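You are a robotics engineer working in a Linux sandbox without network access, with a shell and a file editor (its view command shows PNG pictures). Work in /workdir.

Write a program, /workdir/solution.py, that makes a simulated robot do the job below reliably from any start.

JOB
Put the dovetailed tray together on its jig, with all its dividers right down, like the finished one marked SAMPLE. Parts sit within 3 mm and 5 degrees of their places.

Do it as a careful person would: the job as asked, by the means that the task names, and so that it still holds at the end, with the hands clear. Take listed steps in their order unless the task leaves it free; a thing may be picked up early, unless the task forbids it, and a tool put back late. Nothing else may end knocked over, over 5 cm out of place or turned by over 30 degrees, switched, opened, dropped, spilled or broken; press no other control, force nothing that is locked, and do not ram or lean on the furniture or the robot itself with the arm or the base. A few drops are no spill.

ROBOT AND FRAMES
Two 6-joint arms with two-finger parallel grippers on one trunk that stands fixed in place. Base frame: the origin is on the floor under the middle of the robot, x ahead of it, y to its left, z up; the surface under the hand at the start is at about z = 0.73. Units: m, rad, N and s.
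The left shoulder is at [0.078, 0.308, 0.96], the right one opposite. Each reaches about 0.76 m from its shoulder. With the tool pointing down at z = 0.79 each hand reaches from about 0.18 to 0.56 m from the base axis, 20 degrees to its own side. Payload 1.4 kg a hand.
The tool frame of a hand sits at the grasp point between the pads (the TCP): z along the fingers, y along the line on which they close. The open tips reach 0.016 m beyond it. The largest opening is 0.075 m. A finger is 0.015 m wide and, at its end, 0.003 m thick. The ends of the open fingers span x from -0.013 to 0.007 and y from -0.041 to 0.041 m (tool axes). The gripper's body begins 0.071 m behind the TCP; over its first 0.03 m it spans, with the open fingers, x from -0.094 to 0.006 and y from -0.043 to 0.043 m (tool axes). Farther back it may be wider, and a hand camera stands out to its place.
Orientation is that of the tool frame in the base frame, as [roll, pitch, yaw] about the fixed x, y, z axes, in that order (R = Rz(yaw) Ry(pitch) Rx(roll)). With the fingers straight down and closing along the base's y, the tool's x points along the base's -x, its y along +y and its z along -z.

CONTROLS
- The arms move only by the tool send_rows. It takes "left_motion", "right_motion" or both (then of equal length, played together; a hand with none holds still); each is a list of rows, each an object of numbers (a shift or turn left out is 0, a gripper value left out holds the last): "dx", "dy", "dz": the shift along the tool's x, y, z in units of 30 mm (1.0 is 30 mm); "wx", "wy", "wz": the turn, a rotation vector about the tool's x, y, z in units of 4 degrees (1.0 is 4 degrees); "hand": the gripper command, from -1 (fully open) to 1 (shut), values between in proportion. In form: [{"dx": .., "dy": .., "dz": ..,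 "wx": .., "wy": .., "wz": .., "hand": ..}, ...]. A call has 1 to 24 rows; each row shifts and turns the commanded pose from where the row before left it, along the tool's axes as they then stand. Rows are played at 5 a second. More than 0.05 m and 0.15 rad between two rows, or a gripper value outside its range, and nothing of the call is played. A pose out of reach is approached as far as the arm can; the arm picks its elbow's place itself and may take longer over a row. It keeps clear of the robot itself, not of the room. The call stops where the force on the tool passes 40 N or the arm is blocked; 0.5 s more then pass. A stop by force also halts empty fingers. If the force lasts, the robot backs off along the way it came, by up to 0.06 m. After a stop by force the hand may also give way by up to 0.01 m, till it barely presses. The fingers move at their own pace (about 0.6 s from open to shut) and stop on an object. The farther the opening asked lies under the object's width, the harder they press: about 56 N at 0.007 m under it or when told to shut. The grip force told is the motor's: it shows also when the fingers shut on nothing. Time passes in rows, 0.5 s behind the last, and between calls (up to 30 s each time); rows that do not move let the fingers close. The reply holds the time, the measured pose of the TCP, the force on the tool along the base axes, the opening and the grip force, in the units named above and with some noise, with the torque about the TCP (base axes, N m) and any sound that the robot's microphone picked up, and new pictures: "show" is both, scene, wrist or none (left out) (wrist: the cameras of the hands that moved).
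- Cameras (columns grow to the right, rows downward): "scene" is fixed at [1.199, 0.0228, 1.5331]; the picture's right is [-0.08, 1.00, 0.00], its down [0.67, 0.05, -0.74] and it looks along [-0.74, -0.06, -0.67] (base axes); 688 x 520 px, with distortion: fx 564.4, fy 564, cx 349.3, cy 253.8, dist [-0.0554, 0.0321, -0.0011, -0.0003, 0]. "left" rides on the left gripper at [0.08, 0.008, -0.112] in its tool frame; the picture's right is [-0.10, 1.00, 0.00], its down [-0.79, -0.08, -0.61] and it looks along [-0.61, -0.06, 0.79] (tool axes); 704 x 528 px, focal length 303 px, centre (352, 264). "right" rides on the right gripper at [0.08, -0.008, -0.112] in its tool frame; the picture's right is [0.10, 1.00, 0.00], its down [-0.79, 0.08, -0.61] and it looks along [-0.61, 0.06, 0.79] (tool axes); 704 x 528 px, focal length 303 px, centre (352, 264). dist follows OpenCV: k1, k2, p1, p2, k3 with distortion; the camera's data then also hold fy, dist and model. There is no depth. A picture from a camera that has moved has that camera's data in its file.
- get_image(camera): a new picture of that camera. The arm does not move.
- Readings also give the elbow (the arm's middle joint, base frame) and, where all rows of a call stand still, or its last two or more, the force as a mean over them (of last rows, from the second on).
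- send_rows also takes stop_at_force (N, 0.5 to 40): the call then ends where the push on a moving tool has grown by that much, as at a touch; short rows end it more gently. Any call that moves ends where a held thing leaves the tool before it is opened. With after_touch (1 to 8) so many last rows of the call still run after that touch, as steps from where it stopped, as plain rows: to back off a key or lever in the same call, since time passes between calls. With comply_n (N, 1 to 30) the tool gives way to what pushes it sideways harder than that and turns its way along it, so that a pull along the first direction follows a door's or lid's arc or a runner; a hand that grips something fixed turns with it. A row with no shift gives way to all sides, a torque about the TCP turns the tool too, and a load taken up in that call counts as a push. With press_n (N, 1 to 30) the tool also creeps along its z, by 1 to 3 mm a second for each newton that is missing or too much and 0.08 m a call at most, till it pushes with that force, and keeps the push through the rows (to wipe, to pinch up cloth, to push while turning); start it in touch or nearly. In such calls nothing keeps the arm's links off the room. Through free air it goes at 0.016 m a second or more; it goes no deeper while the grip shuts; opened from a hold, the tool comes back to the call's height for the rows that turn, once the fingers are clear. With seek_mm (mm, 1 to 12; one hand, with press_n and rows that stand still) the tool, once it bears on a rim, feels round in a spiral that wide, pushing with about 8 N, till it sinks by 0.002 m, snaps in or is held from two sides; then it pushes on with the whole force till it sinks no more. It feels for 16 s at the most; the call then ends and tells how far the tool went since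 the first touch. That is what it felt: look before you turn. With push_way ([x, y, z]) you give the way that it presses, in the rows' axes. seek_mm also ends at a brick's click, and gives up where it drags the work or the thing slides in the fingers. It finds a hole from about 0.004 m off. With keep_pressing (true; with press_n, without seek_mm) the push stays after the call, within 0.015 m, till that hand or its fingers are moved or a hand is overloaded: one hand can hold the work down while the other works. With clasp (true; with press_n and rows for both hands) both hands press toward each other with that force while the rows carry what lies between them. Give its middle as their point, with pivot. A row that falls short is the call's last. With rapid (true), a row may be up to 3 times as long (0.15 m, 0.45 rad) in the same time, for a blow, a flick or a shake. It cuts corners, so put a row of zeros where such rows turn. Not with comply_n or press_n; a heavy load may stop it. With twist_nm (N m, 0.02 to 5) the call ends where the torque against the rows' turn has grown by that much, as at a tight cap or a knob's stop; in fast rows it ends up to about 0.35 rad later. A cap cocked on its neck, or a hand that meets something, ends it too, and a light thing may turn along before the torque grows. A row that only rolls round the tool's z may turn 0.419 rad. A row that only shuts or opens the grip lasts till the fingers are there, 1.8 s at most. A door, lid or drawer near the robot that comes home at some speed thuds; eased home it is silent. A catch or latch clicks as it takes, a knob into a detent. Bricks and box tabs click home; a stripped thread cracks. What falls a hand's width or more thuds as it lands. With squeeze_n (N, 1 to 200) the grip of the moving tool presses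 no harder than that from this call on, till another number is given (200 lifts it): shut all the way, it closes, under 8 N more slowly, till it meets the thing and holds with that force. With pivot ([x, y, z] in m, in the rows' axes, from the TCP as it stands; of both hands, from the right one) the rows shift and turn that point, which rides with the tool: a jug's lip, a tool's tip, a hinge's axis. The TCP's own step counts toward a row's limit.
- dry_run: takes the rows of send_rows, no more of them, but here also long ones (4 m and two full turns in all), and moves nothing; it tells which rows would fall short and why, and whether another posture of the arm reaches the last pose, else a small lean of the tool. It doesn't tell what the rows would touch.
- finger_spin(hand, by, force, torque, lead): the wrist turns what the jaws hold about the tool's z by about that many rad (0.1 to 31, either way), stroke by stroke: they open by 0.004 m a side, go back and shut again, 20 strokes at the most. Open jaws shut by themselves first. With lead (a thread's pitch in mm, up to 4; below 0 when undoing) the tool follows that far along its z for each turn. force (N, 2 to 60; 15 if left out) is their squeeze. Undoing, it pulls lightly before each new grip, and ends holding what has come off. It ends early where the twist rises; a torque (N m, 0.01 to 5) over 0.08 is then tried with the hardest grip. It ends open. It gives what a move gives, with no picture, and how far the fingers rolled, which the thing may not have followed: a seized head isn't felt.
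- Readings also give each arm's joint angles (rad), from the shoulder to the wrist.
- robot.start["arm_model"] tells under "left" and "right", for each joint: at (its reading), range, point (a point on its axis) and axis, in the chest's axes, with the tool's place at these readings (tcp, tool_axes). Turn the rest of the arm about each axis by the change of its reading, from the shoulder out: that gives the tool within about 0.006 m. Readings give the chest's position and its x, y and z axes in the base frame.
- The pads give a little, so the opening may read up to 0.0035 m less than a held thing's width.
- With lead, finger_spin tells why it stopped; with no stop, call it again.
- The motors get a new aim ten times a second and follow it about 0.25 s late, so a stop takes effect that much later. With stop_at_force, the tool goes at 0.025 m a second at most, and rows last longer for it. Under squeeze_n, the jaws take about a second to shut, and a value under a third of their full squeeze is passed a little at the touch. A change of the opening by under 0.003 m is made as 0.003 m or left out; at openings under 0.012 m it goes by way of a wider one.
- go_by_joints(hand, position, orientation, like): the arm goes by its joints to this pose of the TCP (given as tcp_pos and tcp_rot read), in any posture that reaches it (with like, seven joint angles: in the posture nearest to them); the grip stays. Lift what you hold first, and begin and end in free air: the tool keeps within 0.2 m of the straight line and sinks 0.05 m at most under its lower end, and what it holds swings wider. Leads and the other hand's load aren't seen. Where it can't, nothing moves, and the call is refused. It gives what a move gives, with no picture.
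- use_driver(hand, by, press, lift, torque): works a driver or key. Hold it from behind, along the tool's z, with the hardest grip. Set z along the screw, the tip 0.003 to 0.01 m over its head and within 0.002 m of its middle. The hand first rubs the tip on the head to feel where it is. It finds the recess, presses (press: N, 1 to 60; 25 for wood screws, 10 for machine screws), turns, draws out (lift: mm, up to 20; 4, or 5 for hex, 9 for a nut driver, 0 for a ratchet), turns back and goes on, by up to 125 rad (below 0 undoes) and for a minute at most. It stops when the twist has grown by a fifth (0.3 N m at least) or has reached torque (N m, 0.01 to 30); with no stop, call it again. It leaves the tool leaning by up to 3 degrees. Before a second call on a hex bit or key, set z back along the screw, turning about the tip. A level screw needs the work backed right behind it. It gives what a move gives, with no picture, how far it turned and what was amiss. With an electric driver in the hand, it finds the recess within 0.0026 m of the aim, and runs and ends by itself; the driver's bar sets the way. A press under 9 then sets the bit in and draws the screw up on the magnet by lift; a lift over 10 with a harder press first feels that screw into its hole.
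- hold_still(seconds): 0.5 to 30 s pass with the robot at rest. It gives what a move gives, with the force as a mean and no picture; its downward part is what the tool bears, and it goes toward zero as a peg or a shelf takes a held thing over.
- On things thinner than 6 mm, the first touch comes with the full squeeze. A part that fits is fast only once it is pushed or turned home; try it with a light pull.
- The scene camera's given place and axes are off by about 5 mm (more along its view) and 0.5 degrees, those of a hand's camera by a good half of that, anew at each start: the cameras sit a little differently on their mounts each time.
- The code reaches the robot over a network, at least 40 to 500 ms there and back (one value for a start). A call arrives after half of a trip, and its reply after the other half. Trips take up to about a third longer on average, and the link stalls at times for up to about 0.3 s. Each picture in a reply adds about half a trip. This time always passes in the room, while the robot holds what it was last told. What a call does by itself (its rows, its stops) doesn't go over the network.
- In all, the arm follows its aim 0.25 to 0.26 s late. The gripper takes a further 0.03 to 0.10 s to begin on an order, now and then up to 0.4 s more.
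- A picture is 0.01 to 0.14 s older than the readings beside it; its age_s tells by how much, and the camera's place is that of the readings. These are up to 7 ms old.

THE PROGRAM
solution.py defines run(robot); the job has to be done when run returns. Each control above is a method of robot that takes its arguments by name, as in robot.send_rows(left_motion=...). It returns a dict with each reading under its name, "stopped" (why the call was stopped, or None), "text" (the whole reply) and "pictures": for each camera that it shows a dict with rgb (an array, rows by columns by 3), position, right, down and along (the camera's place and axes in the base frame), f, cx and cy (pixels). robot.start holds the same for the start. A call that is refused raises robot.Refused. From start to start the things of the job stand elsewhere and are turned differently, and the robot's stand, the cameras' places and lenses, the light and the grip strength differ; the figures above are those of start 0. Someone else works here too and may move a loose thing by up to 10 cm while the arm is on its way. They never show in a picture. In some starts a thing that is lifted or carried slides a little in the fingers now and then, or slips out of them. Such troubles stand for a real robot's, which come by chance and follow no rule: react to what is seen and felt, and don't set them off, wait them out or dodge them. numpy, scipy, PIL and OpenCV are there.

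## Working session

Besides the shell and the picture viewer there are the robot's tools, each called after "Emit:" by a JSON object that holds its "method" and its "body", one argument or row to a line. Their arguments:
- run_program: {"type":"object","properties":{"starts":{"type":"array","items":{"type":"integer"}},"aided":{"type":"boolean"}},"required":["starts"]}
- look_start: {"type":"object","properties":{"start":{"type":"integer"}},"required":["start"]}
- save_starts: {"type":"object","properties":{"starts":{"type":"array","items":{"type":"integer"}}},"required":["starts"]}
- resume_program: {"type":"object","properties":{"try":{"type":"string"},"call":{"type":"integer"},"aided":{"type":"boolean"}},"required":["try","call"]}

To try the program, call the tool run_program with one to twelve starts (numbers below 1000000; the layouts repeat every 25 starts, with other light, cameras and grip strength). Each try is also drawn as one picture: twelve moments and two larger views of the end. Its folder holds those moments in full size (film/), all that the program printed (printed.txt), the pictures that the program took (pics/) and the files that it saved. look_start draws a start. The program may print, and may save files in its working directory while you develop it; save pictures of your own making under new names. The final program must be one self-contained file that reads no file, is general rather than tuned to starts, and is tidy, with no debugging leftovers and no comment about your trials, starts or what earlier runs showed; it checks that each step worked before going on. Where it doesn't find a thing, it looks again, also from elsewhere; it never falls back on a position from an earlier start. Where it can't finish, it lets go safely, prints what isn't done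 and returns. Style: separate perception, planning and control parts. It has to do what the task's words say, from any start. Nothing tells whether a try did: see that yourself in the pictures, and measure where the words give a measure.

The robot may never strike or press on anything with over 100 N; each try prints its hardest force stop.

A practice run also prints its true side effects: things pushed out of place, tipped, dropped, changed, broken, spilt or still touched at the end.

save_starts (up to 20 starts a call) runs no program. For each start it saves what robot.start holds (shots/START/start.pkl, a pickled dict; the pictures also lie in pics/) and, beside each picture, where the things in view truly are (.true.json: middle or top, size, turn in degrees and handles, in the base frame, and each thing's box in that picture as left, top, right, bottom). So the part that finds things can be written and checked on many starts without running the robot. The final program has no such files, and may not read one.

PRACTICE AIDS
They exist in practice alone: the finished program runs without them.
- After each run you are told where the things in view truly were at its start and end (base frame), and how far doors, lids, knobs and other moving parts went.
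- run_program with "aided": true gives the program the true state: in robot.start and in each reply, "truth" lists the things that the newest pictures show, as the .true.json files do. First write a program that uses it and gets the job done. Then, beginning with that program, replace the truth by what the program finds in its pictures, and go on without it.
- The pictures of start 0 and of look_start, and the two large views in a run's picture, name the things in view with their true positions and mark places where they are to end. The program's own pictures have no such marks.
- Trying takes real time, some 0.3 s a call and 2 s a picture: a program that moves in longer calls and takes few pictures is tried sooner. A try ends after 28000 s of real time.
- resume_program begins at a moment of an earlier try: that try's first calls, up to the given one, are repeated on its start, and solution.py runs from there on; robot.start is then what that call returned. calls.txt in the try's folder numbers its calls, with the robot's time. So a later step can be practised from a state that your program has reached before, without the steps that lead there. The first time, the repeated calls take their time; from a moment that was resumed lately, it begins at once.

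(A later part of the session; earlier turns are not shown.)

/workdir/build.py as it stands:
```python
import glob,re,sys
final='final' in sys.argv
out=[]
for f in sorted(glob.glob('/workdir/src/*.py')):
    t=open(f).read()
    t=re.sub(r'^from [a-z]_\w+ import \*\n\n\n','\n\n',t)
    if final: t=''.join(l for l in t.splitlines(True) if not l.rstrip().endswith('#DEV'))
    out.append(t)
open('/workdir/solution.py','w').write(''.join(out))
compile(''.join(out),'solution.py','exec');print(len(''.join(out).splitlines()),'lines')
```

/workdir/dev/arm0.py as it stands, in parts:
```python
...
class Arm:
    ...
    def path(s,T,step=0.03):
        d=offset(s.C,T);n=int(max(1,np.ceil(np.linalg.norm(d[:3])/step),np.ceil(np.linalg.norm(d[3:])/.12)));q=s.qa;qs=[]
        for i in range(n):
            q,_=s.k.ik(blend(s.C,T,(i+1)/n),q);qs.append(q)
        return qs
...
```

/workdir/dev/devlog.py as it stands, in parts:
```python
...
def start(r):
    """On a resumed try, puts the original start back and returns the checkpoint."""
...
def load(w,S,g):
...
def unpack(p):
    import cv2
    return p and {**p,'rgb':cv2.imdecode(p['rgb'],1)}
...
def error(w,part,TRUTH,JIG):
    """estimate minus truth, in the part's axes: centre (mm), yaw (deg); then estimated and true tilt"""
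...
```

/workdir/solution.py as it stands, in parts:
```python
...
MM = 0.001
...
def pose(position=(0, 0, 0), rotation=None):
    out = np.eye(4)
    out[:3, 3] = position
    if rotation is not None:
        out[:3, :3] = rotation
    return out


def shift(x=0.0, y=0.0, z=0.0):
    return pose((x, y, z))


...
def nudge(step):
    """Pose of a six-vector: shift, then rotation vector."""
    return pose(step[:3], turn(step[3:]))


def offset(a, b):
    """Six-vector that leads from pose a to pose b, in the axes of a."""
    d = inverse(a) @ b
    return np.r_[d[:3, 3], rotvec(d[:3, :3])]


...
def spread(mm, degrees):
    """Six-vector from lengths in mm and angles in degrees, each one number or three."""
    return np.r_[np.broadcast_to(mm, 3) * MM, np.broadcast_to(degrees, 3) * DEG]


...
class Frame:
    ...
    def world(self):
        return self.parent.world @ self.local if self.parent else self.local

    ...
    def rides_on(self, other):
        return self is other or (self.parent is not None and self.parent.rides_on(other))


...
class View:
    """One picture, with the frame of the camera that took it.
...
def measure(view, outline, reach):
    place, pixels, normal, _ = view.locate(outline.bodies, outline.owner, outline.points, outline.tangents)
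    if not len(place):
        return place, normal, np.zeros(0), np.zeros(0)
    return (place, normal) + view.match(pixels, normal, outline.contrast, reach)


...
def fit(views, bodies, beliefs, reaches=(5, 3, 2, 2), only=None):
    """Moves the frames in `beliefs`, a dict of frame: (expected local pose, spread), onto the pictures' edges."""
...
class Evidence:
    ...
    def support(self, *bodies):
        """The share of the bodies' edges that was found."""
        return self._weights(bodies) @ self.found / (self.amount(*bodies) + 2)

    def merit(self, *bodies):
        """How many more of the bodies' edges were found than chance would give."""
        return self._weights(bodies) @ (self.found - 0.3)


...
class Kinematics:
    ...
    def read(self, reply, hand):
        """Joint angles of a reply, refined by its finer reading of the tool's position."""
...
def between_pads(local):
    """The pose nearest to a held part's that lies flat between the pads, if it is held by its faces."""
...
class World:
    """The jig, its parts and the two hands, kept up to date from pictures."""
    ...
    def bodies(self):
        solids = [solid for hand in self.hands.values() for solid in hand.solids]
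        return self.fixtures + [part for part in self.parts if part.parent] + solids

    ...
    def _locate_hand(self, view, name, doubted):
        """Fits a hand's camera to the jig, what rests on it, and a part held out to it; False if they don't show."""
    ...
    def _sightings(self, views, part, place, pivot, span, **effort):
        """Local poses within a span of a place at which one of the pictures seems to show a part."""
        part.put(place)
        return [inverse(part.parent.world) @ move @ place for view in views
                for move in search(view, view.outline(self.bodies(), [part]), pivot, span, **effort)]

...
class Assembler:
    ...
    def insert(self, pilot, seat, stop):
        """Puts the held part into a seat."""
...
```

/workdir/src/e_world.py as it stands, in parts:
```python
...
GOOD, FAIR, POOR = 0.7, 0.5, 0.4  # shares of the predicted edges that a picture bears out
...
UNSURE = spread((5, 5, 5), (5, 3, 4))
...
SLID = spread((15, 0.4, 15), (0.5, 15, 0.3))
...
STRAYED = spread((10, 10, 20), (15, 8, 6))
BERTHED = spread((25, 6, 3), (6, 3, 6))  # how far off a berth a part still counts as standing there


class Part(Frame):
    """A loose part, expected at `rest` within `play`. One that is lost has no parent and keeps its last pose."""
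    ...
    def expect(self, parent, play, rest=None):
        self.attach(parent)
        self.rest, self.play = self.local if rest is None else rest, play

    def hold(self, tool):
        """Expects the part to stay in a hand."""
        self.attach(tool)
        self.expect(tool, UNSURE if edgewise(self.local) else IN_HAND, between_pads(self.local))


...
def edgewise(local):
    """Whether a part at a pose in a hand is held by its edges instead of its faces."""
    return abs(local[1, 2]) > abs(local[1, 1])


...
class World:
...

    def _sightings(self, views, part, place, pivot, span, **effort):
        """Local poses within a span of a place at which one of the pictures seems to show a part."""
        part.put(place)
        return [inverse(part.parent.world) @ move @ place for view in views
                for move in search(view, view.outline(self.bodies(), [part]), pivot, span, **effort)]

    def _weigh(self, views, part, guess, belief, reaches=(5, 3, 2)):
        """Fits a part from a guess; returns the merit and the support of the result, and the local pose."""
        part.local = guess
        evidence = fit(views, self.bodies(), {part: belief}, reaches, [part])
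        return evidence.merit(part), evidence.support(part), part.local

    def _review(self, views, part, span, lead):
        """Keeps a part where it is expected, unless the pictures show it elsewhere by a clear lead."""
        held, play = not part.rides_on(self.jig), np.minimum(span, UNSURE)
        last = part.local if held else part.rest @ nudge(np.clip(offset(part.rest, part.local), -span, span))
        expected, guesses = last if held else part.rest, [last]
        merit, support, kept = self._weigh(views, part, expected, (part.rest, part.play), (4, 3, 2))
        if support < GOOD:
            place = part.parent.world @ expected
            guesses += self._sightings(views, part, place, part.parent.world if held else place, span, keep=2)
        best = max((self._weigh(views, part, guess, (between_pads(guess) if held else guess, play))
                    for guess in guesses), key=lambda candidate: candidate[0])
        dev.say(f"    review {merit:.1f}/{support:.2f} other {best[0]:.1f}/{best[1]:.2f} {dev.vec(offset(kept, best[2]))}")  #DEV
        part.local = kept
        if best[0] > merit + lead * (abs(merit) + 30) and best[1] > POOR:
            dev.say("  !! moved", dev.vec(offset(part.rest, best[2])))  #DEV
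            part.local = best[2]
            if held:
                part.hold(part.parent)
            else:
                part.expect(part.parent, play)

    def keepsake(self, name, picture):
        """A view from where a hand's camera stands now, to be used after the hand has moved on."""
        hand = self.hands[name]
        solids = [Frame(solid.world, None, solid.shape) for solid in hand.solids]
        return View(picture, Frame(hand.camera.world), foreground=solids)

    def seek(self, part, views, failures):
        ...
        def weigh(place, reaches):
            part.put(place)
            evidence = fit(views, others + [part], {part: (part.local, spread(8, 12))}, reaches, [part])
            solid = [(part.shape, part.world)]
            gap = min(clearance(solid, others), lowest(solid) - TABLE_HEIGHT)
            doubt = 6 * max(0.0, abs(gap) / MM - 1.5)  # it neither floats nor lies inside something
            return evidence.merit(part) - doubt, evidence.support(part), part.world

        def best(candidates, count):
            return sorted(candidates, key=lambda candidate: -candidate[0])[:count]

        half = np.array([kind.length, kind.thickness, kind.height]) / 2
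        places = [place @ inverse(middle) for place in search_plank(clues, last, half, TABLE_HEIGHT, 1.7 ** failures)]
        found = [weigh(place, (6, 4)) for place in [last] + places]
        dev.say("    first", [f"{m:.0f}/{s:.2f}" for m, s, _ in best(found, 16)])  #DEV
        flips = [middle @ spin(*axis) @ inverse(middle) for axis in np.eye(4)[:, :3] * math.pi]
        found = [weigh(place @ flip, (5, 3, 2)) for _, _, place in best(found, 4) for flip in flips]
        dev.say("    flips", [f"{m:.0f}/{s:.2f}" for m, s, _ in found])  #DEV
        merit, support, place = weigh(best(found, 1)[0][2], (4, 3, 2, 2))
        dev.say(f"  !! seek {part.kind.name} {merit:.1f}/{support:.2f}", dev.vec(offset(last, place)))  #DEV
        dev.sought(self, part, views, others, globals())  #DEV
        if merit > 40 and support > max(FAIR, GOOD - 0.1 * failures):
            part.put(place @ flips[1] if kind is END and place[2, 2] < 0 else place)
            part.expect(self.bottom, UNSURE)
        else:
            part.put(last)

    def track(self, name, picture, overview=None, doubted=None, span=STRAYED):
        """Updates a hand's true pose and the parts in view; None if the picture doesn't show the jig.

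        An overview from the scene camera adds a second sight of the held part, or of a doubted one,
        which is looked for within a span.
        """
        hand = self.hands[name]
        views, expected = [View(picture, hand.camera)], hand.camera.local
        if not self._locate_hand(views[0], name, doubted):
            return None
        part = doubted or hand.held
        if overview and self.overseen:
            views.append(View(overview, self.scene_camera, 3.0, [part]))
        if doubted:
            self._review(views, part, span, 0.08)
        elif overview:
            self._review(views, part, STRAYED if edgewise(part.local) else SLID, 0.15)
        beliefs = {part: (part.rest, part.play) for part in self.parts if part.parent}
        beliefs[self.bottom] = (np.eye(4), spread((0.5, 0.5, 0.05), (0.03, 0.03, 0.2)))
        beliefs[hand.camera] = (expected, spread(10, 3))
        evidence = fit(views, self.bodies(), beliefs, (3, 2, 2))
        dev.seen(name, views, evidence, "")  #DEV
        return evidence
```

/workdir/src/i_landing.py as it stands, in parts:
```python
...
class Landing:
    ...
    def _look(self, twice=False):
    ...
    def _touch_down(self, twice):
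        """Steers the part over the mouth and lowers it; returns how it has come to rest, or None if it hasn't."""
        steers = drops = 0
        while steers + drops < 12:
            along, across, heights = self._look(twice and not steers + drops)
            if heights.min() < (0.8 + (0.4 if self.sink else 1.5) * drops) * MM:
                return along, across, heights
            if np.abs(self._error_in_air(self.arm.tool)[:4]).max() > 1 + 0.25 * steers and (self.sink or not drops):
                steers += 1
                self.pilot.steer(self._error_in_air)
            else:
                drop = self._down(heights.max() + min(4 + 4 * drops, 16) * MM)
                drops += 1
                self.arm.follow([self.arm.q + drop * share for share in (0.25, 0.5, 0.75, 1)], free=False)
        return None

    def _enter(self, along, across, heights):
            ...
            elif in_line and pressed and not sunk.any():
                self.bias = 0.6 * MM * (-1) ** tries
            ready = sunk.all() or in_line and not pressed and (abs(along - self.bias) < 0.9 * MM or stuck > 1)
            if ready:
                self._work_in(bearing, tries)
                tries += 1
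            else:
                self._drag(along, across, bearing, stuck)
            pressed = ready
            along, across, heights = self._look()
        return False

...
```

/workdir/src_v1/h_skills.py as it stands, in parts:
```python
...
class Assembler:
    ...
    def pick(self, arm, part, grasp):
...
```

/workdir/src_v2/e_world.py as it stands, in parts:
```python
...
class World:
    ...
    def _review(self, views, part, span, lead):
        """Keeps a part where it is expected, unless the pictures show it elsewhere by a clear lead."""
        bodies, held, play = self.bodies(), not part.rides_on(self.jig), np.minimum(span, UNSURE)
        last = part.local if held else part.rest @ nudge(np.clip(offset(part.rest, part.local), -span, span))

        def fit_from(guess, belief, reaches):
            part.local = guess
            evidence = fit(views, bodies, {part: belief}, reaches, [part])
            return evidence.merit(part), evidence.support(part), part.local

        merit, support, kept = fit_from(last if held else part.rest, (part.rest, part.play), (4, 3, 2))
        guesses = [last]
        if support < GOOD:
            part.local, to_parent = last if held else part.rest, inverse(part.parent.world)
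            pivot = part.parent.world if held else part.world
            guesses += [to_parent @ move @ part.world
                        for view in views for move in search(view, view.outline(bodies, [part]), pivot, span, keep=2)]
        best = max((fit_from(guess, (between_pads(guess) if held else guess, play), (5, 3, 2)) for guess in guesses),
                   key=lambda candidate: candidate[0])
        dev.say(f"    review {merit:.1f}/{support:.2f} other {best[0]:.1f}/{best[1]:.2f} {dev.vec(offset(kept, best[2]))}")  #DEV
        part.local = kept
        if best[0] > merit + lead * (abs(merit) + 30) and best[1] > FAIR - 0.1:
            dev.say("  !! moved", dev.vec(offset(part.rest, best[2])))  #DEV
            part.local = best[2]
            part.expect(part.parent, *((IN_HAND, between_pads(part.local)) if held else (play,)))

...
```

```bash
cd /workdir && for r in runs/0*; do echo -n "$r:$(ls $r/dbg 2>/dev/null | wc -l) "; done; cat > dev/h1.py <<'EOF'
"""h1.py K N : candidates for the held part in looks with an overview"""
import sys,pickle,glob,time,numpy as np
sys.path.insert(0,'/workdir/dev');sys.path.insert(0,'/workdir')
import solution as S,devlog as dev
K,N=int(sys.argv[1]),int(sys.argv[2]);OUT=[]
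runs=sorted(glob.glob('/workdir/runs/02[01]*'))[K::N]
for run in runs:
    st=pickle.load(open(run+'/start.pkl','rb'))
    for f in sorted(glob.glob(run+'/dbg/*.pkl')):
        D=pickle.load(open(f,'rb'))
        if 'state' not in D or D.get('doubted') is not None or not D['overview']: continue
        w=S.World(st);dev.load(w,D['state'],vars(S));hand=w.hands[D['name']];p=hand.held
        if not p: continue
        views=[S.View(dev.unpack(D['picture']),hand.camera)]
        if not w._locate_hand(views[0],D['name'],None): continue
        views.append(S.View(dev.unpack(D['overview']),w.scene_camera,3.0,[p]))
        last=p.local;play=np.minimum(S.SLID,S.UNSURE);C=[]
        def weigh(tag,guess,belief,reaches=(5,3,2)):
            t=time.process_time();p.local=guess
            ev=S.fit(views,w.bodies(),{p:belief},reaches,[p]);rows=[]
            for v,o in zip(views,ev.outlines):
                _,_,miss,strength=S.measure(v,o,2)
                rows.append(np.column_stack([miss,strength,np.linalg.norm(o.contrast,axis=1),o.clean]).astype('f4'))
            C.append(dict(tag=tag,rows=rows,merit=ev.merit(p),support=ev.support(p),err=dev.error(w,p,D['truth'],D['jig']),off=S.offset(last,p.local),t=time.process_time()-t))
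        weigh('kept',last,(p.rest,p.play),(4,3,2))
        weigh('last',last,(S.between_pads(last),play))
        t=time.process_time()
        gs=w._sightings(views,p,p.parent.world@last,p.parent.world,S.SLID,keep=2);ts=time.process_time()-t
        for g in gs: weigh('search',g,(S.between_pads(g),play))
        for dz in (-4,4):
            g=last@S.shift(z=dz*S.MM);weigh(f'z{dz}',g,(S.between_pads(g),play),(4,3,2))
        OUT.append(dict(run=run[14:],n=int(f[-7:-4]),kind=p.kind.name,C=C,ts=ts))
    pickle.dump(OUT,open(f'/tmp/h1_{K}.pkl','wb'));print(run,len(OUT),flush=True)
EOF
export OMP_NUM_THREADS=1 OPENBLAS_NUM_THREADS=1; time (python dev/h1.py 0 2 & python dev/h1.py 1 2; wait)
```

```text
runs/003_start3:0 runs/004_start3:0 runs/005_start0:0 runs/006_start0:0 runs/006_start1:0 runs/007_start3:43 runs/008_start3:0 runs/009_start3:0 runs/010_start3:95 runs/010_start5:39 runs/011_start5:0 runs/012_start0:131 runs/012_start14:37 runs/012_start2:94 runs/012_start3:95 runs/012_start6:11 runs/012_start9:35 runs/013_start14:190 runs/013_start2:175 runs/014_start25:125 runs/014_start28:127 runs/014_start30:142 runs/014_start34:236 runs/015_start104:0 runs/015_start110:0 runs/016_start121:378 runs/016_start126:397 runs/017_start202:108 runs/017_start205:16 runs/017_start208:70 runs/017_start212:95 runs/018_start302:87 runs/018_start303:140 runs/019_start304:303 runs/019_start305:268 runs/020_start121:178 runs/020_start205:149 runs/021_start401:147 runs/021_start407:176 runs/021_start409:150 runs/021_start410:165 runs/021_start412:149 runs/021_start414:167 /workdir/runs/020_start121 28
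/workdir/runs/020_start205 29
/workdir/runs/021_start401 52
/workdir/runs/021_start407 55
/workdir/runs/021_start409 79
/workdir/runs/021_start410 82
/workdir/runs/021_start412 104
/workdir/runs/021_start414 111
real	1m34.459s
user	2m50.553s
sys	0m6.371s
```

```bash
cd /workdir && cat > dev/h2.py <<'EOF'
import pickle,numpy as np,sys,glob
O=[o for f in sorted(glob.glob('/tmp/h1_*.pkl')) for o in pickle.load(open(f,'rb')) if o['C'][0]['err'] is not None]
def bad(c):
    e=c['err'];return np.sqrt(e[0]**2+e[2]**2+(1.2*max(0,abs(e[4]-e[5])-.5))**2)
def score(c,sig,chance,ws=1,hard=False):
    t=0
    for r,w in zip(c['rows'],(1,ws)):
        wt=np.clip(r[:,2]/60,.25,1)*np.where(r[:,3]>0,1,.4)
        f=(r[:,1]>0)*((abs(r[:,0])<sig) if hard else np.exp(-.5*(r[:,0]/sig)**2))
        t+=w*wt@(f-chance)
    return t
def amount(c): return score(c,1,-1)-score(c,1,0)
def report(name,pick):
    b=np.array([bad(pick(o['C'])) for o in O]);print(f'{name:45s} mean {b.mean():.2f} >1.5: {(b>1.5).sum()} >2: {(b>2).sum()} >3: {(b>3).sum()} max {b.max():.1f}');return b
if __name__=='__main__':
    print(len(O),'search time',np.mean([o['ts'] for o in O]),'fit',np.mean([c['t'] for o in O for c in o['C']]))
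    report('kept',lambda C:C[0]);report('last',lambda C:C[1]);report('oracle',lambda C:min(C,key=bad))
    def cur(C):
        k=C[0];c=[x for x in C[1:] if x['tag']=='last' or x['tag']=='search' and k['support']<.7];b=max(c,key=lambda x:x['merit'])
        return b if b['merit']>k['merit']+.15*(abs(k['merit'])+30) else k
    report('current',cur)
    for tags in (('last','search'),('last','z-4','z4'),('last','search','z-4','z4')):
      for hard,sig in ((1,.9),(0,.6),(0,.4)):
        for chance in (.3,.5,.7):
          for lead in (0,.02,.04):
            def p(C):
                b=max([c for c in C if c['tag'] in tags],key=lambda c:score(c,sig,chance,1,hard))
                return b if score(b,sig,chance,1,hard)>score(C[0],sig,chance,1,hard)+lead*(amount(C[0])+30) else C[0]
            report(f'{len(tags)} {hard} {sig} {chance} {lead}',p)
EOF
python dev/h2.py
```

```text
215 search time 0.4161491795627907 fit 0.04021998785294109
kept                                          mean 0.94 >1.5: 31 >2: 26 >3: 13 max 5.6
last                                          mean 0.74 >1.5: 16 >2: 7 >3: 3 max 4.1
oracle                                        mean 0.53 >1.5: 4 >2: 1 >3: 0 max 2.4
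current                                       mean 0.80 >1.5: 21 >2: 15 >3: 5 max 4.0
2 1 0.9 0.3 0                                 mean 0.75 >1.5: 15 >2: 6 >3: 5 max 5.4
2 1 0.9 0.3 0.02                              mean 0.76 >1.5: 16 >2: 7 >3: 5 max 5.4
2 1 0.9 0.3 0.04                              mean 0.73 >1.5: 13 >2: 7 >3: 4 max 5.4
2 1 0.9 0.5 0                                 mean 0.98 >1.5: 16 >2: 8 >3: 7 max 30.2
2 1 0.9 0.5 0.02                              mean 0.86 >1.5: 14 >2: 6 >3: 5 max 30.2
2 1 0.9 0.5 0.04                              mean 0.86 >1.5: 13 >2: 7 >3: 5 max 30.2
2 1 0.9 0.7 0                                 mean 0.96 >1.5: 15 >2: 7 >3: 5 max 30.2
2 1 0.9 0.7 0.02                              mean 0.95 >1.5: 14 >2: 7 >3: 6 max 30.2
2 1 0.9 0.7 0.04                              mean 0.84 >1.5: 11 >2: 7 >3: 4 max 30.2
2 0 0.6 0.3 0                                 mean 0.73 >1.5: 16 >2: 6 >3: 4 max 4.1
2 0 0.6 0.3 0.02                              mean 0.70 >1.5: 12 >2: 6 >3: 3 max 4.1
2 0 0.6 0.3 0.04                              mean 0.72 >1.5: 12 >2: 7 >3: 4 max 4.0
2 0 0.6 0.5 0                                 mean 0.86 >1.5: 15 >2: 7 >3: 5 max 30.2
2 0 0.6 0.5 0.02                              mean 0.83 >1.5: 12 >2: 7 >3: 4 max 30.2
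2 0 0.6 0.5 0.04                              mean 0.83 >1.5: 11 >2: 7 >3: 4 max 30.2
2 0 0.6 0.7 0                                 mean 0.95 >1.5: 14 >2: 8 >3: 5 max 30.2
2 0 0.6 0.7 0.02                              mean 0.82 >1.5: 12 >2: 8 >3: 4 max 30.2
2 0 0.6 0.7 0.04                              mean 0.83 >1.5: 10 >2: 7 >3: 4 max 30.2
2 0 0.4 0.3 0                                 mean 0.75 >1.5: 16 >2: 8 >3: 4 max 4.1
2 0 0.4 0.3 0.02                              mean 0.70 >1.5: 12 >2: 7 >3: 3 max 4.1
2 0 0.4 0.3 0.04                              mean 0.72 >1.5: 13 >2: 8 >3: 4 max 4.0
2 0 0.4 0.5 0                                 mean 0.97 >1.5: 17 >2: 10 >3: 6 max 30.2
2 0 0.4 0.5 0.02                              mean 0.84 >1.5: 14 >2: 9 >3: 4 max 30.2
2 0 0.4 0.5 0.04                              mean 0.84 >1.5: 12 >2: 7 >3: 4 max 30.2
2 0 0.4 0.7 0                                 mean 1.22 >1.5: 16 >2: 10 >3: 5 max 33.0
2 0 0.4 0.7 0.02                              mean 0.93 >1.5: 14 >2: 10 >3: 5 max 30.2
2 0 0.4 0.7 0.04                              mean 0.94 >1.5: 13 >2: 9 >3: 5 max 30.2
3 1 0.9 0.3 0                                 mean 0.74 >1.5: 18 >2: 6 >3: 3 max 4.1
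3 1 0.9 0.3 0.02                              mean 0.73 >1.5: 16 >2: 7 >3: 3 max 4.1
3 1 0.9 0.3 0.04                              mean 0.72 >1.5: 13 >2: 7 >3: 3 max 4.1
3 1 0.9 0.5 0                                 mean 0.75 >1.5: 19 >2: 6 >3: 3 max 4.1
3 1 0.9 0.5 0.02                              mean 0.72 >1.5: 15 >2: 6 >3: 3 max 4.1
3 1 0.9 0.5 0.04                              mean 0.71 >1.5: 12 >2: 6 >3: 3 max 4.1
3 1 0.9 0.7 0                                 mean 0.77 >1.5: 20 >2: 8 >3: 4 max 5.9
3 1 0.9 0.7 0.02                              mean 0.74 >1.5: 15 >2: 7 >3: 4 max 5.9
3 1 0.9 0.7 0.04                              mean 0.73 >1.5: 12 >2: 7 >3: 4 max 5.9
3 0 0.6 0.3 0                                 mean 0.73 >1.5: 16 >2: 5 >3: 3 max 4.1
3 0 0.6 0.3 0.02                              mean 0.70 >1.5: 12 >2: 5 >3: 3 max 4.1
3 0 0.6 0.3 0.04                              mean 0.72 >1.5: 12 >2: 6 >3: 4 max 4.0
3 0 0.6 0.5 0                                 mean 0.75 >1.5: 15 >2: 6 >3: 4 max 5.9
3 0 0.6 0.5 0.02                              mean 0.71 >1.5: 11 >2: 6 >3: 4 max 5.9
3 0 0.6 0.5 0.04                              mean 0.72 >1.5: 11 >2: 6 >3: 4 max 5.9
3 0 0.6 0.7 0                                 mean 0.75 >1.5: 15 >2: 6 >3: 4 max 5.9
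3 0 0.6 0.7 0.02                              mean 0.71 >1.5: 11 >2: 5 >3: 4 max 5.9
3 0 0.6 0.7 0.04                              mean 0.72 >1.5: 10 >2: 6 >3: 4 max 5.9
3 0 0.4 0.3 0                                 mean 0.76 >1.5: 17 >2: 7 >3: 4 max 5.9
3 0 0.4 0.3 0.02                              mean 0.72 >1.5: 13 >2: 6 >3: 4 max 5.9
3 0 0.4 0.3 0.04                              mean 0.74 >1.5: 12 >2: 7 >3: 5 max 5.9
3 0 0.4 0.5 0                                 mean 0.75 >1.5: 16 >2: 7 >3: 4 max 5.9
3 0 0.4 0.5 0.02                              mean 0.72 >1.5: 13 >2: 7 >3: 4 max 5.9
3 0 0.4 0.5 0.04                              mean 0.73 >1.5: 11 >2: 7 >3: 4 max 5.9
3 0 0.4 0.7 0                                 mean 0.76 >1.5: 16 >2: 8 >3: 5 max 5.9
3 0 0.4 0.7 0.02                              mean 0.72 >1.5: 12 >2: 7 >3: 4 max 5.9
3 0 0.4 0.7 0.04                              mean 0.72 >1.5: 11 >2: 6 >3: 4 max 5.9
4 1 0.9 0.3 0                                 mean 0.75 >1.5: 19 >2: 6 >3: 3 max 4.1
4 1 0.9 0.3 0.02                              mean 0.73 >1.5: 16 >2: 6 >3: 3 max 4.1
4 1 0.9 0.3 0.04                              mean 0.71 >1.5: 12 >2: 5 >3: 3 max 4.1
4 1 0.9 0.5 0                                 mean 0.98 >1.5: 21 >2: 8 >3: 5 max 30.2
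4 1 0.9 0.5 0.02                              mean 0.85 >1.5: 16 >2: 6 >3: 4 max 30.2
4 1 0.9 0.5 0.04                              mean 0.84 >1.5: 12 >2: 5 >3: 4 max 30.2
4 1 0.9 0.7 0                                 mean 0.98 >1.5: 21 >2: 8 >3: 5 max 30.2
4 1 0.9 0.7 0.02                              mean 0.94 >1.5: 16 >2: 7 >3: 5 max 30.2
4 1 0.9 0.7 0.04                              mean 0.83 >1.5: 10 >2: 5 >3: 4 max 30.2
4 0 0.6 0.3 0                                 mean 0.73 >1.5: 17 >2: 5 >3: 3 max 4.1
4 0 0.6 0.3 0.02                              mean 0.70 >1.5: 12 >2: 5 >3: 3 max 4.1
4 0 0.6 0.3 0.04                              mean 0.71 >1.5: 11 >2: 5 >3: 4 max 4.0
4 0 0.6 0.5 0                                 mean 0.87 >1.5: 17 >2: 7 >3: 4 max 30.2
4 0 0.6 0.5 0.02                              mean 0.83 >1.5: 12 >2: 6 >3: 4 max 30.2
4 0 0.6 0.5 0.04                              mean 0.83 >1.5: 11 >2: 6 >3: 4 max 30.2
4 0 0.6 0.7 0                                 mean 0.96 >1.5: 17 >2: 8 >3: 5 max 30.2
4 0 0.6 0.7 0.02                              mean 0.83 >1.5: 13 >2: 7 >3: 4 max 30.2
4 0 0.6 0.7 0.04                              mean 0.83 >1.5: 10 >2: 6 >3: 4 max 30.2
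4 0 0.4 0.3 0                                 mean 0.77 >1.5: 18 >2: 9 >3: 4 max 5.9
4 0 0.4 0.3 0.02                              mean 0.72 >1.5: 12 >2: 7 >3: 4 max 5.9
4 0 0.4 0.3 0.04                              mean 0.74 >1.5: 13 >2: 8 >3: 5 max 5.9
4 0 0.4 0.5 0                                 mean 0.98 >1.5: 19 >2: 10 >3: 5 max 30.2
4 0 0.4 0.5 0.02                              mean 0.84 >1.5: 14 >2: 8 >3: 4 max 30.2
4 0 0.4 0.5 0.04                              mean 0.84 >1.5: 12 >2: 8 >3: 4 max 30.2
4 0 0.4 0.7 0                                 mean 1.25 >1.5: 20 >2: 12 >3: 7 max 33.0
4 0 0.4 0.7 0.02                              mean 0.93 >1.5: 14 >2: 9 >3: 5 max 30.2
4 0 0.4 0.7 0.04                              mean 0.93 >1.5: 13 >2: 8 >3: 5 max 30.2
```

```bash
cd /workdir/dev && python - <<'EOF'
from h2 import *
for o in O:
    C=o['C']
    if max(bad(C[0]),bad(C[1]))>1.6:
        print(o['run'],o['n'],o['kind'][:5],' | '.join(f"{c['tag']} {bad(c):.1f} {c['merit']:.0f}/{c['support']:.2f}" for c in C))
EOF
```

```text
020_start121 17 side kept 1.8 108/0.83 | last 1.8 108/0.83 | search 1.7 110/0.84 | search 1.7 108/0.83 | z-4 1.8 109/0.83 | z4 1.7 109/0.83
020_start121 43 end kept 2.6 65/0.80 | last 0.6 64/0.86 | search 0.6 67/0.86 | search 3.2 53/0.73 | z-4 0.7 74/0.86 | z4 0.6 65/0.86
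020_start121 44 end kept 1.7 79/0.87 | last 0.3 76/0.89 | search 0.2 91/0.92 | search 0.3 91/0.92 | z-4 0.4 88/0.91 | z4 2.3 67/0.79
020_start121 64 end kept 2.2 75/0.82 | last 0.4 83/0.88 | search 0.3 74/0.88 | search 0.4 81/0.87 | z-4 0.5 85/0.89 | z4 1.1 68/0.78
020_start121 76 end kept 4.1 65/0.77 | last 0.1 84/0.88 | search 0.2 81/0.86 | search 0.7 86/0.89 | z-4 0.1 86/0.88 | z4 3.0 63/0.76
020_start121 85 end kept 2.0 104/0.79 | last 2.0 104/0.80 | search 1.9 102/0.79 | search 1.9 105/0.79 | z-4 1.9 107/0.81 | z4 2.0 104/0.80
020_start121 104 long  kept 2.6 36/0.54 | last 0.5 73/0.78 | search 15.8 6/0.34 | search 0.3 67/0.75 | z-4 0.6 59/0.69 | z4 1.5 65/0.75
020_start121 168 short kept 2.1 50/0.76 | last 3.8 51/0.77 | search 0.4 58/0.82 | search 10.7 31/0.55 | z-4 0.6 54/0.80 | z4 1.8 46/0.73
020_start121 169 short kept 2.3 44/0.76 | last 1.5 44/0.76 | search 0.4 50/0.81 | search 0.4 49/0.79 | z-4 0.7 46/0.78 | z4 2.4 41/0.72
021_start409 30 side kept 0.4 66/0.76 | last 1.6 90/0.78 | search 1.6 71/0.79 | search 29.5 12/0.36 | search 27.2 -6/0.24 | z-4 1.6 93/0.77 | z4 3.0 58/0.70
021_start409 46 end kept 3.1 68/0.76 | last 1.2 75/0.86 | search 12.4 11/0.37 | search 1.0 88/0.88 | z-4 1.1 84/0.86 | z4 1.3 85/0.87
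021_start409 47 end kept 2.0 71/0.75 | last 0.5 109/0.94 | search 0.6 97/0.93 | search 3.0 78/0.81 | z-4 0.4 106/0.93 | z4 6.7 40/0.58
021_start409 78 long  kept 3.5 29/0.60 | last 4.1 35/0.66 | search 10.1 29/0.63 | search 17.6 19/0.55 | z-4 2.4 26/0.55 | z4 7.3 29/0.63
021_start409 89 long  kept 0.6 7/0.46 | last 1.7 9/0.53 | search 30.2 6/0.63 | search 4.2 6/0.48 | z-4 2.9 7/0.47 | z4 5.9 8/0.52
021_start412 28 side kept 1.2 103/0.79 | last 1.8 110/0.82 | search 1.9 112/0.83 | search 1.6 101/0.79 | z-4 1.8 111/0.83 | z4 2.0 95/0.75
020_start205 25 side kept 2.7 50/0.72 | last 0.8 58/0.79 | search 0.8 26/0.63 | search 31.3 7/0.38 | z-4 0.6 27/0.72 | z4 0.9 58/0.79
020_start205 26 side kept 2.6 52/0.73 | last 0.8 58/0.79 | search 0.6 36/0.71 | search 21.2 14/0.46 | z-4 0.5 27/0.73 | z4 0.8 49/0.77
020_start205 27 side kept 2.7 51/0.71 | last 0.8 59/0.78 | search 0.7 26/0.60 | search 28.0 10/0.42 | z-4 0.5 35/0.71 | z4 0.8 58/0.79
020_start205 43 end kept 4.6 57/0.70 | last 0.9 82/0.89 | search 0.9 82/0.89 | search 0.9 81/0.89 | z-4 3.2 59/0.71 | z4 3.7 58/0.71
020_start205 62 end kept 2.1 93/0.86 | last 1.2 117/0.90 | search 1.1 105/0.89 | search 6.7 74/0.61 | z-4 1.1 100/0.87 | z4 4.2 79/0.66
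020_start205 94 long  kept 0.7 86/0.74 | last 1.6 84/0.73 | search 2.0 85/0.74 | search 14.3 61/0.59 | z-4 4.4 69/0.66 | z4 3.0 73/0.69
021_start407 48 end kept 4.0 67/0.61 | last 0.8 70/0.69 | search 0.4 77/0.73 | search 0.4 81/0.75 | z-4 0.4 78/0.73 | z4 7.0 8/0.34
021_start407 49 end kept 3.6 85/0.76 | last 2.7 77/0.79 | search 0.5 70/0.79 | search 14.9 13/0.38 | search 16.6 23/0.46 | z-4 1.4 62/0.71 | z4 3.3 91/0.80
021_start407 62 end kept 3.6 88/0.77 | last 2.9 76/0.79 | search 0.3 74/0.82 | search 19.2 16/0.40 | z-4 0.3 73/0.80 | z4 3.3 96/0.82
021_start407 80 end kept 4.3 63/0.64 | last 1.1 85/0.84 | search 0.3 74/0.83 | search 17.2 15/0.39 | z-4 0.9 73/0.79 | z4 3.3 72/0.70
021_start407 89 end kept 5.6 36/0.62 | last 1.1 59/0.83 | search 0.5 62/0.87 | search 12.4 14/0.41 | z-4 2.9 46/0.71 | z4 4.9 37/0.63
021_start407 103 long  kept 0.7 33/0.76 | last 1.9 32/0.75 | search 2.1 30/0.74 | search 3.3 31/0.73 | z-4 2.8 33/0.75 | z4 1.7 29/0.72
021_start407 155 short kept 2.9 36/0.70 | last 3.9 40/0.72 | search 5.4 41/0.74 | search 14.7 15/0.42 | search 29.7 13/0.40 | z-4 0.7 46/0.78 | z4 5.3 32/0.65
021_start410 9 side kept 3.1 121/0.79 | last 0.8 147/0.89 | search 0.8 144/0.88 | search 1.0 114/0.82 | z-4 0.8 145/0.88 | z4 0.8 147/0.89
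021_start410 45 end kept 1.8 54/0.62 | last 1.8 46/0.56 | search 1.6 57/0.64 | search 23.0 9/0.36 | z-4 3.5 31/0.48 | z4 1.1 49/0.59
021_start410 95 long  kept 0.7 76/0.68 | last 1.9 76/0.68 | search 0.9 75/0.69 | search 22.4 4/0.32 | z-4 3.6 61/0.61 | z4 1.8 56/0.58
021_start414 33 side kept 3.5 47/0.63 | last 0.6 79/0.80 | search 0.6 78/0.80 | search 25.7 4/0.33 | z-4 0.6 71/0.72 | z4 0.6 80/0.80
021_start414 40 side kept 1.9 123/0.87 | last 2.2 123/0.87 | search 2.3 128/0.88 | search 2.7 117/0.82 | z-4 2.3 128/0.87 | z4 2.9 119/0.84
021_start414 82 end kept 4.7 67/0.61 | last 1.1 125/0.89 | search 1.0 132/0.91 | search 1.0 109/0.89 | z-4 1.0 130/0.91 | z4 9.4 23/0.42
021_start414 123 short kept 2.2 43/0.64 | last 1.1 45/0.66 | search 0.6 49/0.71 | search 1.1 44/0.66 | z-4 6.3 22/0.47 | z4 0.6 49/0.72
021_start414 131 short kept 3.3 20/0.55 | last 2.5 31/0.67 | search 0.8 37/0.74 | search 9.7 8/0.38 | search 2.2 31/0.67 | z-4 1.0 39/0.76 | z4 0.5 37/0.74
```

```bash
cd /workdir/dev && python - <<'EOF'
from h2 import *
for o in O:
    for c in o['C']: c['a']=amount(c);c['f']=score(c,.9,0,1,1);c['d']=np.linalg.norm(c['off'][:3])*1000+np.linalg.norm(c['off'][3:])*57.3
for tags in (('last','search'),('last','search','z-4'),('last','search','z-4','z4')):
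  for k in (2,15,30,60):
    for lead,per in ((0,0),(.01,.002),(.01,.005),(.02,.003),(.03,.003)):
        def p(C):
            s=lambda c:c['f']/(c['a']+k)-(0 if c is C[0] else lead+per*c['d'])
            return max([C[0]]+[c for c in C if c['tag'] in tags],key=s)
        report(f'{len(tags)} {k} {lead} {per}',p)
EOF
```

```text
2 2 0 0                                       mean 0.94 >1.5: 13 >2: 6 >3: 5 max 30.2
2 2 0.01 0.002                                mean 0.82 >1.5: 12 >2: 5 >3: 3 max 30.2
2 2 0.01 0.005                                mean 0.70 >1.5: 12 >2: 4 >3: 2 max 5.4
2 2 0.02 0.003                                mean 0.69 >1.5: 11 >2: 4 >3: 2 max 5.4
2 2 0.03 0.003                                mean 0.70 >1.5: 12 >2: 5 >3: 3 max 5.4
2 15 0 0                                      mean 0.82 >1.5: 14 >2: 6 >3: 4 max 21.3
2 15 0.01 0.002                               mean 0.69 >1.5: 12 >2: 4 >3: 2 max 5.4
2 15 0.01 0.005                               mean 0.71 >1.5: 13 >2: 5 >3: 3 max 5.4
2 15 0.02 0.003                               mean 0.72 >1.5: 13 >2: 5 >3: 4 max 5.4
2 15 0.03 0.003                               mean 0.70 >1.5: 12 >2: 5 >3: 3 max 4.1
2 30 0 0                                      mean 0.73 >1.5: 14 >2: 5 >3: 3 max 5.4
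2 30 0.01 0.002                               mean 0.71 >1.5: 13 >2: 5 >3: 4 max 5.4
2 30 0.01 0.005                               mean 0.72 >1.5: 13 >2: 5 >3: 4 max 5.4
2 30 0.02 0.003                               mean 0.72 >1.5: 13 >2: 5 >3: 4 max 5.4
2 30 0.03 0.003                               mean 0.71 >1.5: 13 >2: 6 >3: 3 max 4.1
2 60 0 0                                      mean 0.75 >1.5: 15 >2: 6 >3: 5 max 5.4
2 60 0.01 0.002                               mean 0.72 >1.5: 14 >2: 5 >3: 4 max 5.4
2 60 0.01 0.005                               mean 0.71 >1.5: 13 >2: 6 >3: 3 max 4.1
2 60 0.02 0.003                               mean 0.71 >1.5: 13 >2: 6 >3: 3 max 4.1
2 60 0.03 0.003                               mean 0.72 >1.5: 13 >2: 8 >3: 3 max 3.6
3 2 0 0                                       mean 0.90 >1.5: 12 >2: 4 >3: 3 max 30.2
3 2 0.01 0.002                                mean 0.81 >1.5: 12 >2: 3 >3: 2 max 30.2
3 2 0.01 0.005                                mean 0.68 >1.5: 12 >2: 2 >3: 1 max 4.1
3 2 0.02 0.003                                mean 0.67 >1.5: 10 >2: 3 >3: 1 max 4.1
3 2 0.03 0.003                                mean 0.68 >1.5: 11 >2: 4 >3: 2 max 4.1
3 15 0 0                                      mean 0.78 >1.5: 13 >2: 4 >3: 2 max 21.3
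3 15 0.01 0.002                               mean 0.68 >1.5: 12 >2: 2 >3: 1 max 4.1
3 15 0.01 0.005                               mean 0.69 >1.5: 13 >2: 3 >3: 2 max 4.1
3 15 0.02 0.003                               mean 0.70 >1.5: 12 >2: 4 >3: 3 max 4.1
3 15 0.03 0.003                               mean 0.69 >1.5: 11 >2: 4 >3: 3 max 4.1
3 30 0 0                                      mean 0.69 >1.5: 13 >2: 3 >3: 1 max 4.1
3 30 0.01 0.002                               mean 0.70 >1.5: 13 >2: 3 >3: 3 max 4.1
3 30 0.01 0.005                               mean 0.70 >1.5: 12 >2: 3 >3: 3 max 4.1
3 30 0.02 0.003                               mean 0.70 >1.5: 12 >2: 4 >3: 3 max 4.1
3 30 0.03 0.003                               mean 0.69 >1.5: 11 >2: 4 >3: 3 max 4.1
3 60 0 0                                      mean 0.71 >1.5: 14 >2: 4 >3: 3 max 4.1
3 60 0.01 0.002                               mean 0.70 >1.5: 14 >2: 3 >3: 3 max 4.1
3 60 0.01 0.005                               mean 0.69 >1.5: 11 >2: 4 >3: 3 max 4.1
3 60 0.02 0.003                               mean 0.69 >1.5: 11 >2: 4 >3: 3 max 4.1
3 60 0.03 0.003                               mean 0.69 >1.5: 10 >2: 5 >3: 3 max 3.6
4 2 0 0                                       mean 0.97 >1.5: 20 >2: 8 >3: 5 max 30.2
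4 2 0.01 0.002                                mean 0.84 >1.5: 14 >2: 5 >3: 4 max 30.2
4 2 0.01 0.005                                mean 0.70 >1.5: 13 >2: 3 >3: 3 max 4.1
4 2 0.02 0.003                                mean 0.68 >1.5: 11 >2: 4 >3: 3 max 4.1
4 2 0.03 0.003                                mean 0.69 >1.5: 12 >2: 5 >3: 3 max 4.1
4 15 0 0                                      mean 0.84 >1.5: 20 >2: 7 >3: 4 max 21.3
4 15 0.01 0.002                               mean 0.71 >1.5: 15 >2: 4 >3: 3 max 4.1
4 15 0.01 0.005                               mean 0.70 >1.5: 14 >2: 3 >3: 3 max 4.1
4 15 0.02 0.003                               mean 0.70 >1.5: 12 >2: 4 >3: 3 max 4.1
4 15 0.03 0.003                               mean 0.69 >1.5: 11 >2: 4 >3: 3 max 4.1
4 30 0 0                                      mean 0.75 >1.5: 20 >2: 6 >3: 3 max 4.1
4 30 0.01 0.002                               mean 0.70 >1.5: 14 >2: 3 >3: 3 max 4.1
4 30 0.01 0.005                               mean 0.70 >1.5: 13 >2: 3 >3: 3 max 4.1
4 30 0.02 0.003                               mean 0.70 >1.5: 13 >2: 4 >3: 3 max 4.1
4 30 0.03 0.003                               mean 0.69 >1.5: 11 >2: 4 >3: 3 max 4.1
4 60 0 0                                      mean 0.75 >1.5: 20 >2: 6 >3: 3 max 4.1
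4 60 0.01 0.002                               mean 0.71 >1.5: 15 >2: 3 >3: 3 max 4.1
4 60 0.01 0.005                               mean 0.70 >1.5: 12 >2: 4 >3: 3 max 4.1
4 60 0.02 0.003                               mean 0.70 >1.5: 12 >2: 4 >3: 3 max 4.1
4 60 0.03 0.003                               mean 0.70 >1.5: 11 >2: 5 >3: 3 max 3.6
```

```bash
cd /workdir && cp -r src src_v4 && cp solution.py dev/old_sol.py && python - <<'EOF'
import re
p='src/e_world.py';t=open(p).read()
a=t.index('    def _review(');b=t.index('    def keepsake(')
t=t[:a]+'''    def _review_place(self, views, part, span):
        """Keeps a resting part where it is expected, unless the pictures clearly show it elsewhere within a span."""
        play, place = np.minimum(span, UNSURE), part.parent.world @ part.rest
        guesses = [part.rest @ nudge(np.clip(offset(part.rest, part.local), -span, span))]
        kept = self._weigh(views, part, part.rest, (part.rest, part.play), (4, 3, 2))
        if kept.support < GOOD:
            guesses += self._sightings(views, part, place, place, span)
        best = max((self._weigh(views, part, guess, (guess, play)) for guess in guesses), key=lambda other: other.merit)
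        dev.say(f"    review {kept.merit:.1f}/{kept.support:.2f} other {best.merit:.1f}/{best.support:.2f} {dev.vec(offset(kept.pose, best.pose))}")  #DEV
        part.local = kept.pose
        if best.merit > kept.merit + 0.08 * (abs(kept.merit) + 30) and best.support > POOR:
            dev.say("  !! moved", dev.vec(offset(part.rest, best.pose)))  #DEV
            part.local = best.pose
            part.expect(part.parent, play)

    def _review_hold(self, views, part, span):
        """Follows a part that has slid in the fingers; the farther it has, the better the pictures must show it."""
        play, last = np.minimum(span, UNSURE), part.local

        def credit(candidate):
            slide = (offset(last, candidate.pose) / spread(1, 1)).reshape(2, 3)
            return candidate.support - min(0.2, 0.02 + 0.005 * np.linalg.norm(slide, axis=1).sum())

        guesses = [last, shift(z=4 * MM) @ last] + self._sightings(views, part, part.world, part.parent.world, span)
        kept = self._weigh(views, part, last, (part.rest, part.play), (4, 3, 2))
        best = max((self._weigh(views, part, guess, (between_pads(guess), play)) for guess in guesses), key=credit)
        dev.say(f"    hold {kept.merit:.1f}/{kept.support:.2f} other {best.merit:.1f}/{best.support:.2f} {dev.vec(offset(kept.pose, best.pose))}")  #DEV
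        part.local = kept.pose
        if credit(best) > kept.support and best.support > POOR:
            dev.say("  !! moved", dev.vec(offset(part.rest, best.pose)))  #DEV
            part.local = best.pose
            part.hold(part.parent)

'''+t[b:]
t=t.replace('''    def _sightings(self, views, part, place, pivot, span, **effort):''','''    def _sightings(self, views, part, place, pivot, span):''').replace('pivot, span, **effort)]','pivot, span, keep=2)]')
t=t.replace('''        """Fits a part from a guess; returns the merit and the support of the result, and the local pose."""''','''        """Fits a part from a guess at its local pose."""''')
t=t.replace('''        return evidence.merit(part), evidence.support(part), part.local
''','''        return Candidate(evidence.merit(part), evidence.support(part), part.local)
''')
t=t.replace('''        if doubted:
            self._review(views, part, span, 0.08)
        elif overview:
            self._review(views, part, STRAYED if edgewise(part.local) else SLID, 0.15)
''','''        if doubted and doubted.rides_on(self.jig):
            self._review_place(views, part, span)
        elif overview:
            self._review_hold(views, part, span if doubted or edgewise(part.local) else SLID)
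''')
t=t.replace('''BERTHED = spread((25, 6, 3), (6, 3, 6))  # how far off a berth a part still counts as standing there
''','''BERTHED = spread((25, 6, 3), (6, 3, 6))  # how far off a berth a part still counts as standing there

Candidate = namedtuple("Candidate", "merit support pose")
''')
t=t.replace('''            return evidence.merit(part) - doubt, evidence.support(part), part.world

        def best(candidates, count):
            return sorted(candidates, key=lambda candidate: -candidate[0])[:count]
''','''            return Candidate(evidence.merit(part) - doubt, evidence.support(part), part.world)

        def best(candidates, count):
            return sorted(candidates, key=lambda candidate: -candidate.merit)[:count]
''').replace('weigh(best(found, 1)[0][2], (4, 3, 2, 2))','weigh(best(found, 1)[0].pose, (4, 3, 2, 2))')
open(p,'w').write(t)
p='src/i_landing.py';t=open(p).read()
t=t.replace('self._look(twice and not steers + drops)','self._look(drops > 1 or twice and not steers + drops)')
t=t.replace('''            pressed = ready
            along, across, heights = self._look()''','''            pressed = ready
            along, across, heights = self._look(twice=stuck > 0)''')
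open(p,'w').write(t)
EOF
python build.py; python dev/lint.py; grep -n "overview" src/h_pilot.py
```

```text
2332 lines
undefined []
unused ['_']
foreign attrs ['COARSE', 'ENDS', 'HOVER', 'NOISE', 'PRIOR', 'RIPPLE', 'T']
long lines [317, 434, 555, 689, 730, 763, 823, 826, 979, 1111, 1277, 1371, 1375, 1397, 1399]
27:    def overview(self):
37:            overview = self.overview() if twice or doubted else None
43:        dev.snapshot(self.world, self.name, self.picture, overview, doubted)  #DEV
44:        evidence = self.world.track(self.name, self.picture, overview, doubted, span)
```

```bash
cd /workdir && cat > dev/h3.py <<'EOF'
"""h3.py old|new GLOB: replays held looks, carrying the in-hand estimate along"""
import sys,pickle,glob,numpy as np
sys.path.insert(0,'/workdir/dev');sys.path.insert(0,'/workdir')
import devlog as dev
if sys.argv[1]=='old': import old_sol as S
else: import solution as S
E=[]
for run in sorted(glob.glob('/workdir/runs/'+sys.argv[2])):
    st=pickle.load(open(run+'/start.pkl','rb'));carry=None;w=S.World(st)
    for f in sorted(glob.glob(run+'/dbg/*.pkl')):
        D=pickle.load(open(f,'rb'))
        if 'state' not in D: continue
        dev.load(w,D['state'],vars(S));p=w.hands[D['name']].held
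        if not p or D['doubted'] is not None: carry=None;continue
        if carry: p.local,p.rest,p.play=carry
        w.track(D['name'],dev.unpack(D['picture']),dev.unpack(D['overview']))
        carry=p.local,p.rest,p.play
        e=dev.error(w,p,D['truth'],D['jig'])
        if e is not None: E.append((run[-3:],f[-7:-4],np.sqrt(e[0]**2+e[2]**2+(1.2*max(0,abs(e[4]-e[5])-.5))**2),e))
b=np.array([e[2] for e in E]);e=np.array([e[3] for e in E])
print(sys.argv[1],len(b),'mean',b.mean().round(2),[(k,int((b>k).sum())) for k in (1.5,2,3,5)],'rms',np.sqrt((e[:,:4]**2).mean(0)).round(2),[f'{r}#{n}:{x:.1f}' for r,n,x,_ in E if x>2.2][:60])
EOF
export OMP_NUM_THREADS=1 OPENBLAS_NUM_THREADS=1; time (python dev/h3.py old '02[01]*' & python dev/h3.py new '02[01]*'; wait)
```

```text
old 885 mean 1.03 [(1.5, 159), (2, 123), (3, 75), (5, 1)] rms [0.64 0.43 1.26 0.21] ['121#046:2.6', '121#047:2.7', '121#048:2.3', '121#059:2.5', '121#064:2.2', '121#065:4.8', '121#066:4.1', '121#067:3.9', '121#068:5.1', '121#069:4.1', '121#070:4.7', '121#071:4.7', '121#072:4.1', '121#073:4.1', '121#074:4.8', '121#075:4.8', '121#170:2.9', '121#171:2.5', '121#172:2.7', '121#173:2.5', '121#174:3.0', '121#175:2.6', '121#176:2.4', '205#020:2.7', '205#021:2.9', '205#023:2.8', '205#024:2.8', '205#025:2.6', '205#026:2.6', '205#027:2.6', '401#115:4.1', '401#116:4.2', '401#117:3.4', '401#118:3.9', '401#119:3.8', '401#120:3.8', '401#121:3.3', '407#048:3.5', '407#049:3.8', '407#050:3.9', '407#051:3.8', '407#052:3.6', '407#053:3.6', '407#054:3.6', '407#055:3.5', '407#056:3.4', '407#057:3.5', '407#058:3.6', '407#059:3.6', '407#060:3.6', '407#061:3.8', '407#062:3.6', '407#063:3.9', '407#064:3.4', '407#065:3.3', '407#066:3.2', '407#067:3.3', '407#068:3.7', '407#069:3.6', '407#070:3.4']
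new 885 mean 0.79 [(1.5, 79), (2, 58), (3, 40), (5, 0)] rms [0.59 0.44 0.95 0.22] ['121#065:3.3', '121#066:2.7', '121#067:2.6', '121#068:3.5', '121#069:2.7', '121#070:3.1', '121#071:2.5', '121#074:3.0', '121#075:2.9', '205#020:2.8', '205#021:3.1', '205#022:2.2', '205#023:3.1', '205#024:3.1', '401#115:4.1', '401#116:4.2', '401#117:3.4', '401#118:3.9', '401#119:3.8', '401#120:3.8', '401#121:3.3', '409#078:3.9', '409#079:4.6', '409#080:3.8', '409#081:2.7', '409#082:3.3', '409#083:3.3', '409#084:3.5', '409#085:2.7', '409#086:3.0', '409#087:3.3', '409#088:3.3', '409#089:2.8', '414#019:4.1', '414#020:4.1', '414#021:4.3', '414#022:4.1', '414#023:4.2', '414#024:4.0', '414#025:4.3', '414#026:4.2', '414#027:4.2', '414#028:4.2', '414#029:4.1', '414#030:4.1', '414#031:4.1', '414#032:4.0', '414#053:4.5', '414#054:5.0', '414#055:4.8', '414#056:4.8']
real	6m42.714s
user	11m2.196s
sys	0m23.222s
```

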